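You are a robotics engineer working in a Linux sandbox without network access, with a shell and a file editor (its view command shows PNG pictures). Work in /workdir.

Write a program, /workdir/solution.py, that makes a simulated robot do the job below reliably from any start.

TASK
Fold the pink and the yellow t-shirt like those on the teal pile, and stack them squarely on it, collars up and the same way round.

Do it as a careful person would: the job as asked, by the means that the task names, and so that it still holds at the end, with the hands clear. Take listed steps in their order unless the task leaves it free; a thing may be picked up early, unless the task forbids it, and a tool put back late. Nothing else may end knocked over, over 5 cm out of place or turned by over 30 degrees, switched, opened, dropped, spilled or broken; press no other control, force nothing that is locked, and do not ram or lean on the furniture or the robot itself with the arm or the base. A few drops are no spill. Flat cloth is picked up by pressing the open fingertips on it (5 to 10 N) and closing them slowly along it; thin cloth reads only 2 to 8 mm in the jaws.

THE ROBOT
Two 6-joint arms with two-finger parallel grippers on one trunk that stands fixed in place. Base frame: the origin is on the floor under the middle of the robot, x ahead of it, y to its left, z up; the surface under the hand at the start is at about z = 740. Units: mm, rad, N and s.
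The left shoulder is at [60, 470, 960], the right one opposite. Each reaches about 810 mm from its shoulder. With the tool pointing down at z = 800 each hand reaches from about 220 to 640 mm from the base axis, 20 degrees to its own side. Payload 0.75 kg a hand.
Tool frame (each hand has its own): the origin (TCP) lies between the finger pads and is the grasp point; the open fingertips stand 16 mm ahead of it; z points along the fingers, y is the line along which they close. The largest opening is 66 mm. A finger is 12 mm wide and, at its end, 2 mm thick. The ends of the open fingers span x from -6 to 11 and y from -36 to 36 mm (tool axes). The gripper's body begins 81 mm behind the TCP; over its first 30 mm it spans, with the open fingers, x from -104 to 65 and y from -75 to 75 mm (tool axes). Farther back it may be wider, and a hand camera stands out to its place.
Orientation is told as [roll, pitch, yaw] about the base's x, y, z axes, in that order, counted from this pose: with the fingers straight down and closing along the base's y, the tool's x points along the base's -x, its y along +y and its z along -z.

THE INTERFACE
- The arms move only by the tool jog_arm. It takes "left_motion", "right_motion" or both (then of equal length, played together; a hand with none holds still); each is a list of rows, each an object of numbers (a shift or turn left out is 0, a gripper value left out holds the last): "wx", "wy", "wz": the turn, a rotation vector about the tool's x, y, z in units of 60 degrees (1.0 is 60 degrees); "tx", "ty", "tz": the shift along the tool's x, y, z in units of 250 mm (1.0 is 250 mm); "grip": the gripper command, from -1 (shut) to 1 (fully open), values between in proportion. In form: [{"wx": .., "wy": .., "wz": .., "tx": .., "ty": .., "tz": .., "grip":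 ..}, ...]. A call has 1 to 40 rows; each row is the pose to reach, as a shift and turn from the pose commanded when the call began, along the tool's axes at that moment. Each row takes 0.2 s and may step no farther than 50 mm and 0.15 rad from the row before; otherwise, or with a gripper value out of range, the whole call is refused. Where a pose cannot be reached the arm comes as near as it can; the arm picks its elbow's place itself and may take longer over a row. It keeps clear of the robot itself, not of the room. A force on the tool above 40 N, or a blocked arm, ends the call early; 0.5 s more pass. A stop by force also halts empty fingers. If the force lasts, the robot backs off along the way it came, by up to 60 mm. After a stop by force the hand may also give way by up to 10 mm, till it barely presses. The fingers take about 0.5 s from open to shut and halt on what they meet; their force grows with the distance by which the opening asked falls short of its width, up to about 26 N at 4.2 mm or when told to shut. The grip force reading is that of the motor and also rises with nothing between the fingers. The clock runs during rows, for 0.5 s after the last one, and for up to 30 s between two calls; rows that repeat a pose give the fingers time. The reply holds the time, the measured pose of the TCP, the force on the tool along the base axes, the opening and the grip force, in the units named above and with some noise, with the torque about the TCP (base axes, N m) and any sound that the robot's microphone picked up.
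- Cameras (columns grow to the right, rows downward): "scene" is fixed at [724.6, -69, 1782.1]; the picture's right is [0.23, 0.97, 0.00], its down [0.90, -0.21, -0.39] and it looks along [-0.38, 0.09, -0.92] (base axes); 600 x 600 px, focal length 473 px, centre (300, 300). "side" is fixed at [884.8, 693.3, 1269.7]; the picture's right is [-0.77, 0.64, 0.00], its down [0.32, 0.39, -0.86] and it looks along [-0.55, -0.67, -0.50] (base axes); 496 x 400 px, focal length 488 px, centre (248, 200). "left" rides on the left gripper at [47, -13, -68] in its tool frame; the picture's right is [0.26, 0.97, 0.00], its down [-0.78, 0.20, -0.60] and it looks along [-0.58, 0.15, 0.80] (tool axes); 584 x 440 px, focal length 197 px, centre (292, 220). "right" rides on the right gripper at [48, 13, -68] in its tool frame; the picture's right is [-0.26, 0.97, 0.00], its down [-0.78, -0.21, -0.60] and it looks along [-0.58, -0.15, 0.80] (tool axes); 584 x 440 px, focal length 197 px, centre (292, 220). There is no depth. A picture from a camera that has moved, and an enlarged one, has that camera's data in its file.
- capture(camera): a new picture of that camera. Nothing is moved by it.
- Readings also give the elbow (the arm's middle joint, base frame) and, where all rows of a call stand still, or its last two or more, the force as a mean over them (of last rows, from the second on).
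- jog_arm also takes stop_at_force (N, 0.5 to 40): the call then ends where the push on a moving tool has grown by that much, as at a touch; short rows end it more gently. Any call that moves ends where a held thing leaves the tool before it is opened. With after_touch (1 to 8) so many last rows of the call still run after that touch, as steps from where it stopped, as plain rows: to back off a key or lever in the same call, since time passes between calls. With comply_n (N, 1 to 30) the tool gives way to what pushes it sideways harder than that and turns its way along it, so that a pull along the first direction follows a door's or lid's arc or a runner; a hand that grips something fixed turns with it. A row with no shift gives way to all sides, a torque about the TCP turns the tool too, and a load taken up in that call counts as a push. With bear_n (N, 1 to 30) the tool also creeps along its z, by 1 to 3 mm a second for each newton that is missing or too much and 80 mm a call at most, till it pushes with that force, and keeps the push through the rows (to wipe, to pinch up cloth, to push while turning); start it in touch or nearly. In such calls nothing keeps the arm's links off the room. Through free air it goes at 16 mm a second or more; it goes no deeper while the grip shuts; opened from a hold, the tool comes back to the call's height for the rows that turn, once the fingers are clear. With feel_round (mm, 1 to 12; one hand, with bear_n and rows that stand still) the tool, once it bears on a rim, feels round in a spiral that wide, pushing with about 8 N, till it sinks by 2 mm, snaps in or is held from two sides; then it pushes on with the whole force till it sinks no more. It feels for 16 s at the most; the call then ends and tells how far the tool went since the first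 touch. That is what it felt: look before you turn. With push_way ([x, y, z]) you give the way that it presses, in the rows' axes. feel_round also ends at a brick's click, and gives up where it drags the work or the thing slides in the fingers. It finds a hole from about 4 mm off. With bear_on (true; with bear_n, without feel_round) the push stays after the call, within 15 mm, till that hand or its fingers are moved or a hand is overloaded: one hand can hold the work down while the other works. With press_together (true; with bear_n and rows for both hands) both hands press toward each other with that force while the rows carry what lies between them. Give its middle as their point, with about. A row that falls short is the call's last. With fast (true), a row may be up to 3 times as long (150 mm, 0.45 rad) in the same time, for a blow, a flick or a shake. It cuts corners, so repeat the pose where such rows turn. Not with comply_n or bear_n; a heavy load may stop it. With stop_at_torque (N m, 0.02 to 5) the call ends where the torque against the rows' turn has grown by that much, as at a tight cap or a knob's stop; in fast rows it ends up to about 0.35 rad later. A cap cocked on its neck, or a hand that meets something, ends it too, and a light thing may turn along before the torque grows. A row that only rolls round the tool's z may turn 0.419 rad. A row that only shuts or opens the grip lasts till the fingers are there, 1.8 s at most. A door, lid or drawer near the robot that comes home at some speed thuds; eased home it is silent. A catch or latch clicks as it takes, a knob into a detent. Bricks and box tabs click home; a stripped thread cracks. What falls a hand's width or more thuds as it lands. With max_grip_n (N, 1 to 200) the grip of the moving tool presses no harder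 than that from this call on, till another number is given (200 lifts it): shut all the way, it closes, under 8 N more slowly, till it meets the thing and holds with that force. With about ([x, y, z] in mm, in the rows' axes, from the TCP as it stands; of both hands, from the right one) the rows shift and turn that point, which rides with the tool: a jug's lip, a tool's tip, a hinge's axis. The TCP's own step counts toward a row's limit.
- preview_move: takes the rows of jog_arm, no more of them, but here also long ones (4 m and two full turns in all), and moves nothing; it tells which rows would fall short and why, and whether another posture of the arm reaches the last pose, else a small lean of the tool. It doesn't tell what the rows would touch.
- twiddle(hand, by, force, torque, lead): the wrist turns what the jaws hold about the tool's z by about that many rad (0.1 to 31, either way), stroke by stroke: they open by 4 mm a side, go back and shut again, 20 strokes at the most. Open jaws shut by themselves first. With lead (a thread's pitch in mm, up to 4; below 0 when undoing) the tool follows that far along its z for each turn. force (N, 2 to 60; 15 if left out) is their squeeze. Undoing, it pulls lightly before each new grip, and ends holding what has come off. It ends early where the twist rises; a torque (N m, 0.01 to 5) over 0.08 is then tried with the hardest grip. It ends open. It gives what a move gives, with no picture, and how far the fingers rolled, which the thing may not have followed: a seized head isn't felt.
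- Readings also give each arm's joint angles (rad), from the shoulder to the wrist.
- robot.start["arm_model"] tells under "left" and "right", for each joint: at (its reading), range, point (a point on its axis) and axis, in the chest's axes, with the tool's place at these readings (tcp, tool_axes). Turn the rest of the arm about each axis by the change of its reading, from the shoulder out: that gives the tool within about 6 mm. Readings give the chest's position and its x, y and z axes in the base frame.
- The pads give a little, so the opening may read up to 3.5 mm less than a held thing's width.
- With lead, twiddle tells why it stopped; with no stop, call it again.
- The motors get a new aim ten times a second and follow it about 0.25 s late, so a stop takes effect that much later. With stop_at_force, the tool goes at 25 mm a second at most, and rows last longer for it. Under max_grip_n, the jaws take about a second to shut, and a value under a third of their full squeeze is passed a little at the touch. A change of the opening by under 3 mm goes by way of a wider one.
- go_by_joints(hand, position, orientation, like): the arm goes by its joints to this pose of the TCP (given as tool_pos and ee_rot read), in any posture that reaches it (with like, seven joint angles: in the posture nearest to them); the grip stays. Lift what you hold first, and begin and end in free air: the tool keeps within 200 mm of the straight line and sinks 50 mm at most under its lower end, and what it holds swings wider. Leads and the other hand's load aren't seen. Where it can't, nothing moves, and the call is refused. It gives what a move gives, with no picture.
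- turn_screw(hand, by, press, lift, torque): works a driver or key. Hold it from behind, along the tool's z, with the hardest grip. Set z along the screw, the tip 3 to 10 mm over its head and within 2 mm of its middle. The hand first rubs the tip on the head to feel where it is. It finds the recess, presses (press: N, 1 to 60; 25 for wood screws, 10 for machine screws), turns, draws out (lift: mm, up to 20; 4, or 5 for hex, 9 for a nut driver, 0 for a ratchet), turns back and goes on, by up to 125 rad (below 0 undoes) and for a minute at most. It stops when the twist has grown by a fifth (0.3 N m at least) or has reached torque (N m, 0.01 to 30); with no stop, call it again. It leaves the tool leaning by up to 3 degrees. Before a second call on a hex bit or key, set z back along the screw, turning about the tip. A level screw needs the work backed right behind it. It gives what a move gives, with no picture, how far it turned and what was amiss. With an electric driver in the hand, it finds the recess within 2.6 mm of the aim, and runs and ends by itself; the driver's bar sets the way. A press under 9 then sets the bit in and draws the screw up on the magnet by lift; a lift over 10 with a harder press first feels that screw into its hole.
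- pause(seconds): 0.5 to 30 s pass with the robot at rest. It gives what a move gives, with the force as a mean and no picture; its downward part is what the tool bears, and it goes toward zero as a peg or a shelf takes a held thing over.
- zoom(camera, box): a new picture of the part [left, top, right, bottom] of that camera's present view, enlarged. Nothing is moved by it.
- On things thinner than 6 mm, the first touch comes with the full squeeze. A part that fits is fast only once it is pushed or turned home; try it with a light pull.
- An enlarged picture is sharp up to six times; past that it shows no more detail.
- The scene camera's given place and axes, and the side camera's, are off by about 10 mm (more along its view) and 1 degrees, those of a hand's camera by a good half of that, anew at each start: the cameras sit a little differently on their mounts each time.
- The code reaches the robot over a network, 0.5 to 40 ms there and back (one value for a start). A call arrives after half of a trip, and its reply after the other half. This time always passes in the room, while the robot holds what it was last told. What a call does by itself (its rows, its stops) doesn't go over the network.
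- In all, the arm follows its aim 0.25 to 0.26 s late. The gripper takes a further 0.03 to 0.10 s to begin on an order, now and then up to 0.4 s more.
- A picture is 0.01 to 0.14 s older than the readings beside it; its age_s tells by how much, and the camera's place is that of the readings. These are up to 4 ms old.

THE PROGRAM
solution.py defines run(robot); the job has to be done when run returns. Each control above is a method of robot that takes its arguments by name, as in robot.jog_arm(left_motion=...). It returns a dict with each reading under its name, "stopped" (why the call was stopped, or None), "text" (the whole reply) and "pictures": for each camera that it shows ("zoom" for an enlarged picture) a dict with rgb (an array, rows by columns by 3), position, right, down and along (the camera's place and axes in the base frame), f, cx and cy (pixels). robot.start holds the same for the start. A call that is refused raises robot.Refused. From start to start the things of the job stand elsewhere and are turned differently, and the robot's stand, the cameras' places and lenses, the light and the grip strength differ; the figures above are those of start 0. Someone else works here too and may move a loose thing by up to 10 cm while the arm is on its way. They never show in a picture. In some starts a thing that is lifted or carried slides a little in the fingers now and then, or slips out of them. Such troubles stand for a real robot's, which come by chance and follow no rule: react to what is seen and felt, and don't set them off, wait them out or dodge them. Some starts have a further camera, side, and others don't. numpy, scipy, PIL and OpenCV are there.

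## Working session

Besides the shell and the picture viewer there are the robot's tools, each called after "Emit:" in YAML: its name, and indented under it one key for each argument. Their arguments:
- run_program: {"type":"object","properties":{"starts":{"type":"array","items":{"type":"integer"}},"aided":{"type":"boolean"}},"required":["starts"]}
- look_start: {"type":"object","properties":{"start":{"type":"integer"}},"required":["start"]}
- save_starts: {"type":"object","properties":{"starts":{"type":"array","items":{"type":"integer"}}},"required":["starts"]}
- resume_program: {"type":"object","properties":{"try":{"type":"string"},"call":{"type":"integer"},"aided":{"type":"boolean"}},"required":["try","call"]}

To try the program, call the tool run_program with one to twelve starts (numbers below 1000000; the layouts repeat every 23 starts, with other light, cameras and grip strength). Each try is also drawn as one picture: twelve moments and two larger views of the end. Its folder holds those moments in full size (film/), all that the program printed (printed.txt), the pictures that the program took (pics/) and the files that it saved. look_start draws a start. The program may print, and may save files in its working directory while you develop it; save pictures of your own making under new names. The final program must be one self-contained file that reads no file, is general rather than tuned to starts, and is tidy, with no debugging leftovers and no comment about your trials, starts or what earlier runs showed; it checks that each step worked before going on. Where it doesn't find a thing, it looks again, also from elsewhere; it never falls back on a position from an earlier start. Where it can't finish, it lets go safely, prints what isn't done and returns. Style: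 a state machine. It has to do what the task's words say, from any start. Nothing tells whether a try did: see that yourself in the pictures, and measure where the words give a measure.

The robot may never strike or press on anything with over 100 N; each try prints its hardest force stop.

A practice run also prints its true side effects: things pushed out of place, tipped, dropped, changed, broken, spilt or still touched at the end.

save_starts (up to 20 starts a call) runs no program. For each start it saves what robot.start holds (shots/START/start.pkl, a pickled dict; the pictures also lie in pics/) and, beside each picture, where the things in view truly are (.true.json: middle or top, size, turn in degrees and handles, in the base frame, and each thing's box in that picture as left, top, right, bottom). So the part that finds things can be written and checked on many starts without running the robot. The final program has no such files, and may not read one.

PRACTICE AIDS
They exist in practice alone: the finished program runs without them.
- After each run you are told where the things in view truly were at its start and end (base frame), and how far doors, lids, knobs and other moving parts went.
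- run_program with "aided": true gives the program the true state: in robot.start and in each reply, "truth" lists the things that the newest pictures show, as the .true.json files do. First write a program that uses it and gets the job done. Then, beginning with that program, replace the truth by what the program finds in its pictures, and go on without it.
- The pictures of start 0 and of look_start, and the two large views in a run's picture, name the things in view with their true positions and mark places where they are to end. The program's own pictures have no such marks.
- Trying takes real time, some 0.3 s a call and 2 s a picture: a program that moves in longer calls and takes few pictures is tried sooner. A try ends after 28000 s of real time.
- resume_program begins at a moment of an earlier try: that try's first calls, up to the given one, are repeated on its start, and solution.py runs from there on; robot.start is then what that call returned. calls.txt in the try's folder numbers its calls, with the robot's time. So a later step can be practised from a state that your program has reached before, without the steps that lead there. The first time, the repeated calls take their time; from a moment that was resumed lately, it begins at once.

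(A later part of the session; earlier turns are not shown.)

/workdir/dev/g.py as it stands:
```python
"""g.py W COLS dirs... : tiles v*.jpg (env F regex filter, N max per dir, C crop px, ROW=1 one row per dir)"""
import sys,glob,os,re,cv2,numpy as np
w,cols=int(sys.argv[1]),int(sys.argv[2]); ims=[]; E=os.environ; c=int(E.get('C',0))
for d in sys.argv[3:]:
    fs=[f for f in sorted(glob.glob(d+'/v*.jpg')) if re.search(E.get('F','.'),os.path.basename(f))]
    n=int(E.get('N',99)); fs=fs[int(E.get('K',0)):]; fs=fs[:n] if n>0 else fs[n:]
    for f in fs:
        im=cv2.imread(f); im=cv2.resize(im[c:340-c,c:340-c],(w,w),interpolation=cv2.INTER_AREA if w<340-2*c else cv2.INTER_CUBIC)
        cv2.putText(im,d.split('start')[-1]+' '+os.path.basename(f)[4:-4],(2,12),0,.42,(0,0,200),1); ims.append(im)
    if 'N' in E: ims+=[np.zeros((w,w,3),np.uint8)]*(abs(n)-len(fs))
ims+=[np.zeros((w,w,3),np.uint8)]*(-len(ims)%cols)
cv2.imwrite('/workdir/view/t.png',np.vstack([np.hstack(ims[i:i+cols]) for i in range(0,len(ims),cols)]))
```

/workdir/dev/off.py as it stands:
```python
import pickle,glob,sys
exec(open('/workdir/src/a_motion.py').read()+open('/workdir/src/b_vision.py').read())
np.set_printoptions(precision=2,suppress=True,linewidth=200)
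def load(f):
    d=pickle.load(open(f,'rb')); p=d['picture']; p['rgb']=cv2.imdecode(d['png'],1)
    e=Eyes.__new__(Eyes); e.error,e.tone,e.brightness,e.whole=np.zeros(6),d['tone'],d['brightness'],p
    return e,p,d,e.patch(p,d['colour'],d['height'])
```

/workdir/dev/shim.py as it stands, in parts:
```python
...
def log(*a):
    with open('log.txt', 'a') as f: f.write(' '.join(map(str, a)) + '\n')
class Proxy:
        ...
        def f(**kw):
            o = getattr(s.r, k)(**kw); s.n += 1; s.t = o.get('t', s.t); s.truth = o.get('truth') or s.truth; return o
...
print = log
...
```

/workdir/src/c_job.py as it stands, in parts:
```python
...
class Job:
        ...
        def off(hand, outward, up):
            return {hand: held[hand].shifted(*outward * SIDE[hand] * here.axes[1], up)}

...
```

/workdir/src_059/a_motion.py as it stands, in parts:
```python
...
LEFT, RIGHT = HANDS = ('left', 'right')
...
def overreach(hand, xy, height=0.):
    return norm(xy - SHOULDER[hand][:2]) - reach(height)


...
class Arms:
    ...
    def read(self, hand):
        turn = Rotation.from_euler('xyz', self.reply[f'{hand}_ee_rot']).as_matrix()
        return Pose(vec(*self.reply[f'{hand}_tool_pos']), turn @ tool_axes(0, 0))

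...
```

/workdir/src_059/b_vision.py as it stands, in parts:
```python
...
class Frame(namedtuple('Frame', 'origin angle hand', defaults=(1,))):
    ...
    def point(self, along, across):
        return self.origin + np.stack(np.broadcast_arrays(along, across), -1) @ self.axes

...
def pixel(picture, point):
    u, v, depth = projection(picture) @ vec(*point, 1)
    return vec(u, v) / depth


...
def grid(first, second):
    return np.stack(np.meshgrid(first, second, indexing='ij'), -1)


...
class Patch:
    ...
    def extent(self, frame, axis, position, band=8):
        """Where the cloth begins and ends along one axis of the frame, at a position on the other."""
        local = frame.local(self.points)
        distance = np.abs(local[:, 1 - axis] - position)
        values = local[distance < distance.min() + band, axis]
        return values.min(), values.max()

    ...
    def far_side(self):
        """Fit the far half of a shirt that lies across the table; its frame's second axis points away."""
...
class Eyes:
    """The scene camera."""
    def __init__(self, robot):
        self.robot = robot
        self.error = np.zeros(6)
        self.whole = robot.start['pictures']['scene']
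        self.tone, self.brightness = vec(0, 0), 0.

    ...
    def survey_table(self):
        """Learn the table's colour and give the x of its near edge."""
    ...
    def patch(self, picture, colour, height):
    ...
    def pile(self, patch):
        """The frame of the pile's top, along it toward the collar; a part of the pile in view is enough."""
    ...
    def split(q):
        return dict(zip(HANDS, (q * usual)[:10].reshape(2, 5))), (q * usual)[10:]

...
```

View /workdir/view/t.png

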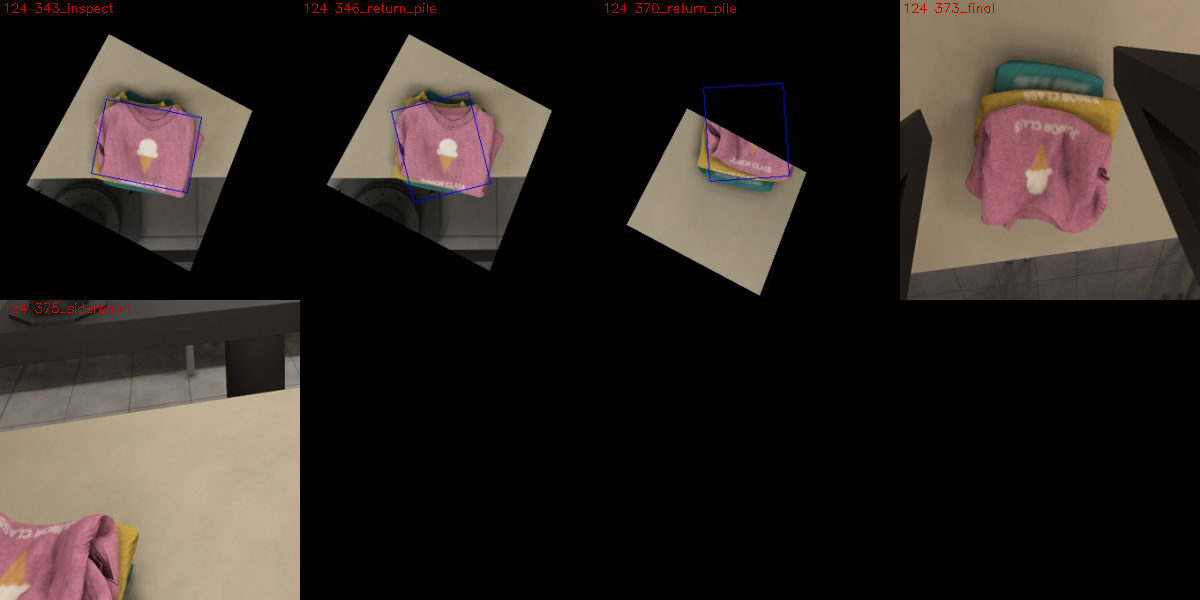

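```bash
cd /workdir; cat > dev/dims.py <<'E'
import sys,re
for d in sys.argv[1:]:
    o=''
    for b in open(d+'/log.txt').read().split('STATE ')[1:]:
        n=b.split()[0]; m=re.findall(r'box \[ *(\S+)\. +(\S+)\.\] (\S+) (\d+x\d+)',b)
        if m: o+=('| ' if n=='halve' else '')+n[:2]+':'+m[0][3]+' '
    print(d.split('start')[-1],o)
E
python3 dev/dims.py runs/059*; rm -f view/t.png; F='halve|smooth|swing|scoop|inspect' N=16 C=240 python3 dev/g.py 200 8 runs/059_start124 runs/059_start126
```

```text
116 | ha:417x180 sm:193x193 sw:214x191 sw:216x182 | ha:418x198 sm:189x210 sw:216x210 sw:218x201 sw:218x201 sc:218x201 sc:218x201 sc:217x208 in:191x236 
117 | ha:411x200 sm:195x210 sw:209x206 sw:212x200 | ha:414x212 sm:199x212 sw:217x211 sw:219x185 sw:220x183 sw:220x183 sc:220x183 sc:220x183 sc:218x216 in:198x233 
118 | ha:403x173 sm:93x119 sw:93x119 
119 | ha:409x164 
120 
121 | ha:406x202 sm:187x208 sw:211x204 sw:205x202 | ha:408x200 sm:202x209 sw:206x207 sw:209x179 sw:209x180 sc:209x180 sc:209x180 sc:209x179 in:195x212 sw:208x209 sc:208x209 sc:208x206 sc:209x206 in:188x221 
122 
123 
124 | ha:413x188 sm:195x194 sw:191x195 sw:191x200 | ha:420x184 sm:202x196 sw:208x196 sw:213x193 sw:213x193 sc:213x193 in:189x210 sw:191x201 sc:191x201 in:172x221 
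125 | ha:415x199 sm:204x207 sw:208x206 sw:208x205 | ha:415x185 | ha:415x185 sm:193x201 sw:215x199 sw:217x187 sw:217x187 sc:217x187 sc:217x187 sc:217x188 in:268x211 
126 | ha:420x182 sm:197x191 sw:214x194 sw:212x179 | ha:416x193 sm:211x196 sw:211x201 sw:212x199 sw:212x199 sc:212x199 sc:212x199 sc:212x197 in:187x218 
127 Traceback (most recent call last):
  File "/workdir/dev/g.py", line 8, in <module>
    im=cv2.imread(f); im=cv2.resize(im[c:340-c,c:340-c],(w,w),interpolation=cv2.INTER_AREA if w<340-2*c else cv2.INTER_CUBIC)
                         ~~~~~~~~~~^^^^^^^^^^^^^^^^^^^^^^^^^^^^^^^^^^^^^^^^^^^^^^^^^^^^^^^^^^^^^^^^^^^^^^^^^^^^^^^^^^^^^^^^^^
cv2.error: OpenCV(4.12.0) /io/opencv/modules/imgproc/src/resize.cpp:4208: error: (-215:Assertion failed) !ssize.empty() in function 'resize'
```

View /workdir/view/t.png

```text
The path /workdir/view/t.png does not exist. Please provide a valid path.
```

```bash
cd /workdir; cat dev/g.py; rm -f view/t.png; F='halve|smooth|swing|scoop|inspect' N=24 C=60 python3 dev/g.py 200 8 runs/059_start126
```

```text
"""g.py W COLS dirs... : tiles v*.jpg (env F regex filter, N max per dir, C crop px, ROW=1 one row per dir)"""
import sys,glob,os,re,cv2,numpy as np
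w,cols=int(sys.argv[1]),int(sys.argv[2]); ims=[]; E=os.environ; c=int(E.get('C',0))
for d in sys.argv[3:]:
    fs=[f for f in sorted(glob.glob(d+'/v*.jpg')) if re.search(E.get('F','.'),os.path.basename(f))]
    n=int(E.get('N',99)); fs=fs[int(E.get('K',0)):]; fs=fs[:n] if n>0 else fs[n:]
    for f in fs:
        im=cv2.imread(f); im=cv2.resize(im[c:340-c,c:340-c],(w,w),interpolation=cv2.INTER_AREA if w<340-2*c else cv2.INTER_CUBIC)
        cv2.putText(im,d.split('start')[-1]+' '+os.path.basename(f)[4:-4],(2,12),0,.42,(0,0,200),1); ims.append(im)
    if 'N' in E: ims+=[np.zeros((w,w,3),np.uint8)]*(abs(n)-len(fs))
ims+=[np.zeros((w,w,3),np.uint8)]*(-len(ims)%cols)
cv2.imwrite('/workdir/view/t.png',np.vstack([np.hstack(ims[i:i+cols]) for i in range(0,len(ims),cols)]))
```

View /workdir/view/t.png

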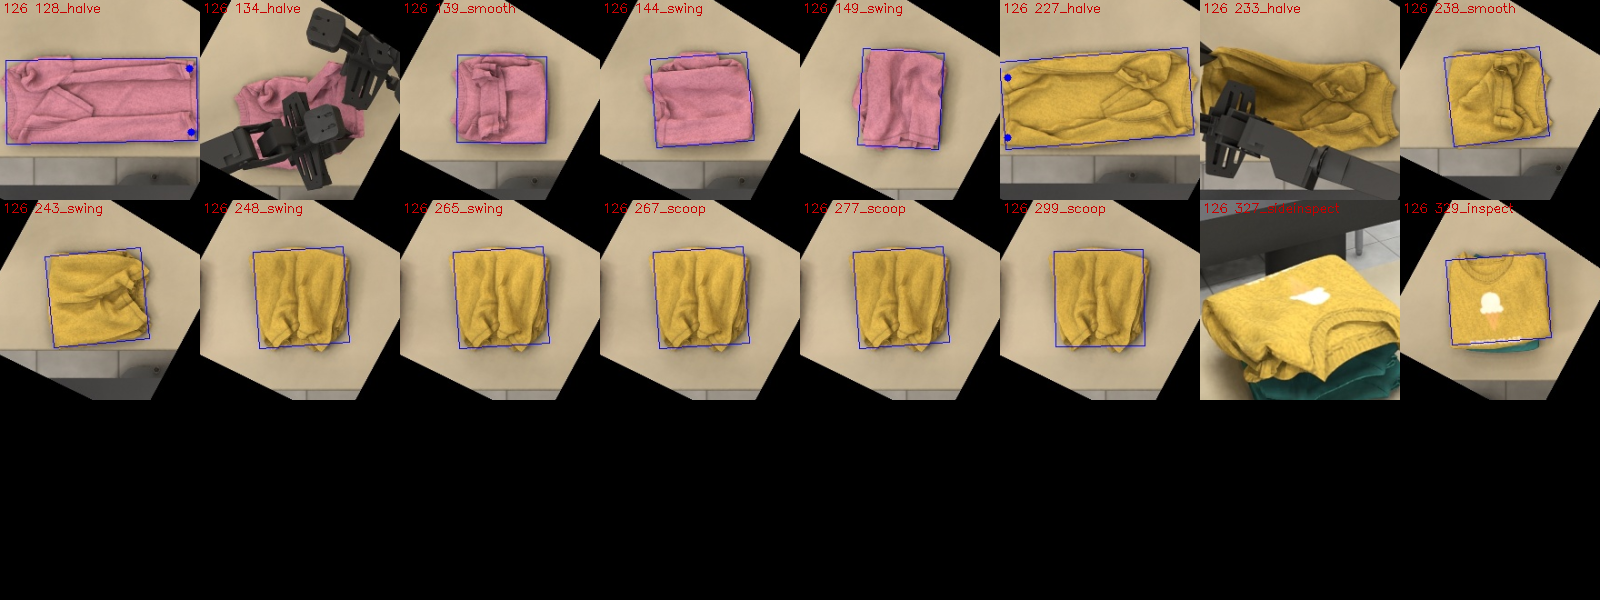

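```bash
cd /workdir; grep -c "has been moved" runs/05[6-9]*/log.txt | grep -v ":0"; cat dev/off.py; ls shots | tr '\n' ' '; cat > /tmp/v.py <<'E'
import pickle,sys,json,glob
exec(open('/workdir/src/a_motion.py').read()+open('/workdir/src/b_vision.py').read())
class R: pass
for s in range(23):
    r=R(); r.start=pickle.load(open(f'/workdir/shots/{s}/start.pkl','rb')); r.capture=lambda camera:r.start
    e=Eyes(r); edge=e.survey_table(); p=e.patch(e.whole,'teal',39)
    if p is None: print(s,edge,'none'); continue
    try: f=e.pile(p)
    except Mishap: print(s,'little'); continue
    P=f.point(*grid(np.arange(-106,106,10),np.arange(-90,90,10)).reshape(-1,2).T)
    vis=[np.mean([((0<u)&(u<600)).all() for u in (pixel(e.whole,(*q,740+h)) for q in P)]) for h in (40,80)]
    print(s,int(edge),f.origin.round(),round(f.angle),np.round(vis,2),round(overreach(RIGHT,f.origin)),'side' in r.start['pictures'],end=' | ')
E
python3 /tmp/v.py
```

```text
runs/056_start15/log.txt:1
import pickle,glob,sys
exec(open('/workdir/src/a_motion.py').read()+open('/workdir/src/b_vision.py').read())
np.set_printoptions(precision=2,suppress=True,linewidth=200)
def load(f):
    d=pickle.load(open(f,'rb')); p=d['picture']; p['rgb']=cv2.imdecode(d['png'],1)
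    e=Eyes.__new__(Eyes); e.error,e.tone,e.brightness,e.whole=np.zeros(6),d['tone'],d['brightness'],p
    return e,p,d,e.patch(p,d['colour'],d['height'])
0 1 10 11 12 13 14 15 16 17 18 19 2 20 21 22 23 24 3 4 46 5 6 7 8 9 0 352 [ 741. -400.] -1 [0.83 0.8 ] -45 True | 1 364 [ 702. -324.] -1 [1. 1.] -71 True | 2 282 [ 687. -344.] 1 [0.94 0.89] -91 True | 3 444 [ 856. -378.] 3 [1. 1.] 71 True | 4 420 [ 812. -349.] 1 [1. 1.] 32 True | 5 540 [ 682. -321.] 0 [1. 1.] -91 True | 6 474 [ 586. -440.] -1 [0.99 0.96] -204 True | 7 352 [ 741. -361.] 0 [1. 1.] -40 True | 8 212 [ 543. -402.] -3 [1. 1.] -242 True | 9 344 [ 740. -367.] 1 [1. 1.] -42 True | 10 552 [ 602. -537.] -88 [1. 1.] -184 True | 11 552 [ 641. -371.] -1 [1. 1.] -141 True | 12 430 [ 748. -384.] 0 [0.91 0.83] -36 True | 13 288 [ 642. -397.] 0 [0.69 0.66] -144 True | 14 516 [ 668. -405.] 0 [0.53 0.39] -118 True | 15 288 [ 679. -438.] -1 [1. 1.] -110 True | 16 366 [ 613. -342.] 1 [0.36 0.27] -163 True | 17 292 [ 691. -431.] -1 [1. 1.] -98 True | 18 404 [ 803. -438.] 1 [1. 1.] 14 True | 19 326 [ 729. -499.] 0 [1. 1.] -60 True | 20 444 [ 848. -403.] -1 [0.95 0.88] 60 True | 21 306 [ 708. -487.] 1 [0.82 0.75] -82 True | 22 552 [ 627. -785.] -177 [0.76 0.59] -81 True | 
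```

```bash
cd /workdir; rm -f view/t.png; F='second|halve' N=4 C=20 python3 dev/g.py 200 8 runs/059_start117 runs/059_start121  runs/059_start125 runs/059_start116; cat > /tmp/v.py <<'E'
exec(open('/workdir/dev/off.py').read())
for s in (116,117,121,124,125,126):
    fs=sorted(glob.glob(f'/workdir/runs/059_start{s}/v*.pkl'))
    for i,f in enumerate(fs):
        if 'second' in f and 'second' not in fs[i-1] and 'halve' in fs[i+3]:
            P=[load(g)[3] for g in fs[i:i+4]]; fr,_=P[0].far_side()
            print(s,*[' '.join('%d/%d'%p.extent(fr,1,d) for d in (90,250,370))+' |' for p in P])
E
python3 /tmp/v.py
```

```text
116 -103/186 -111/156 -105/155 | -96/-31 -102/91 -93/89 | -98/-32 -102/84 -95/73 | -98/82 -104/82 -95/71 |
116 -96/209 -106/151 -104/157 | -92/21 -104/99 -104/13 | -92/19 -104/99 -104/13 | -92/103 -106/101 -106/83 |
117 -112/181 -109/156 -107/154 | -106/69 -105/96 -103/66 | -106/69 -105/96 -103/66 | -108/107 -109/92 -107/82 |
117 -103/199 -106/152 -102/158 | -95/54 -107/110 -104/61 | -95/54 -107/110 -104/61 | -97/118 -107/108 -106/89 |
121 -91/196 -106/154 -106/157 | -85/77 -106/106 -103/50 | -85/77 -106/106 -103/49 | -85/113 -106/108 -103/91 |
121 -109/192 -113/156 -102/155 | -103/20 -111/97 -102/96 | -103/20 -113/90 -112/69 | -103/100 -113/91 -114/69 |
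124 -103/197 -103/155 -99/156 | -92/-20 -93/99 -82/97 | -92/-22 -95/97 -86/63 | -91/113 -95/97 -86/103 |
124 -85/220 -89/152 -87/161 | -85/-19 -89/96 -87/85 | -85/-19 -89/96 -87/85 | -83/110 -89/98 -87/81 |
125 -104/195 -108/155 -108/157 | -100/-62 -104/103 -104/107 | -100/-62 -108/95 -108/81 | -100/121 -108/95 -108/79 |
125 -80/227 -95/156 -102/156 | -78/1 -97/93 -107/88 | -78/1 -101/88 -111/72 | -82/98 -103/88 -112/76 |
126 -101/184 -101/152 -102/157 | -93/100 -90/94 -88/50 | -113/74 -100/84 -94/50 | -113/76 -100/82 -94/87 |
126 -80/221 -104/154 -99/155 | -70/19 -100/108 -100/97 | -72/19 -104/96 -109/75 | -72/112 -110/98 -113/71 |
```

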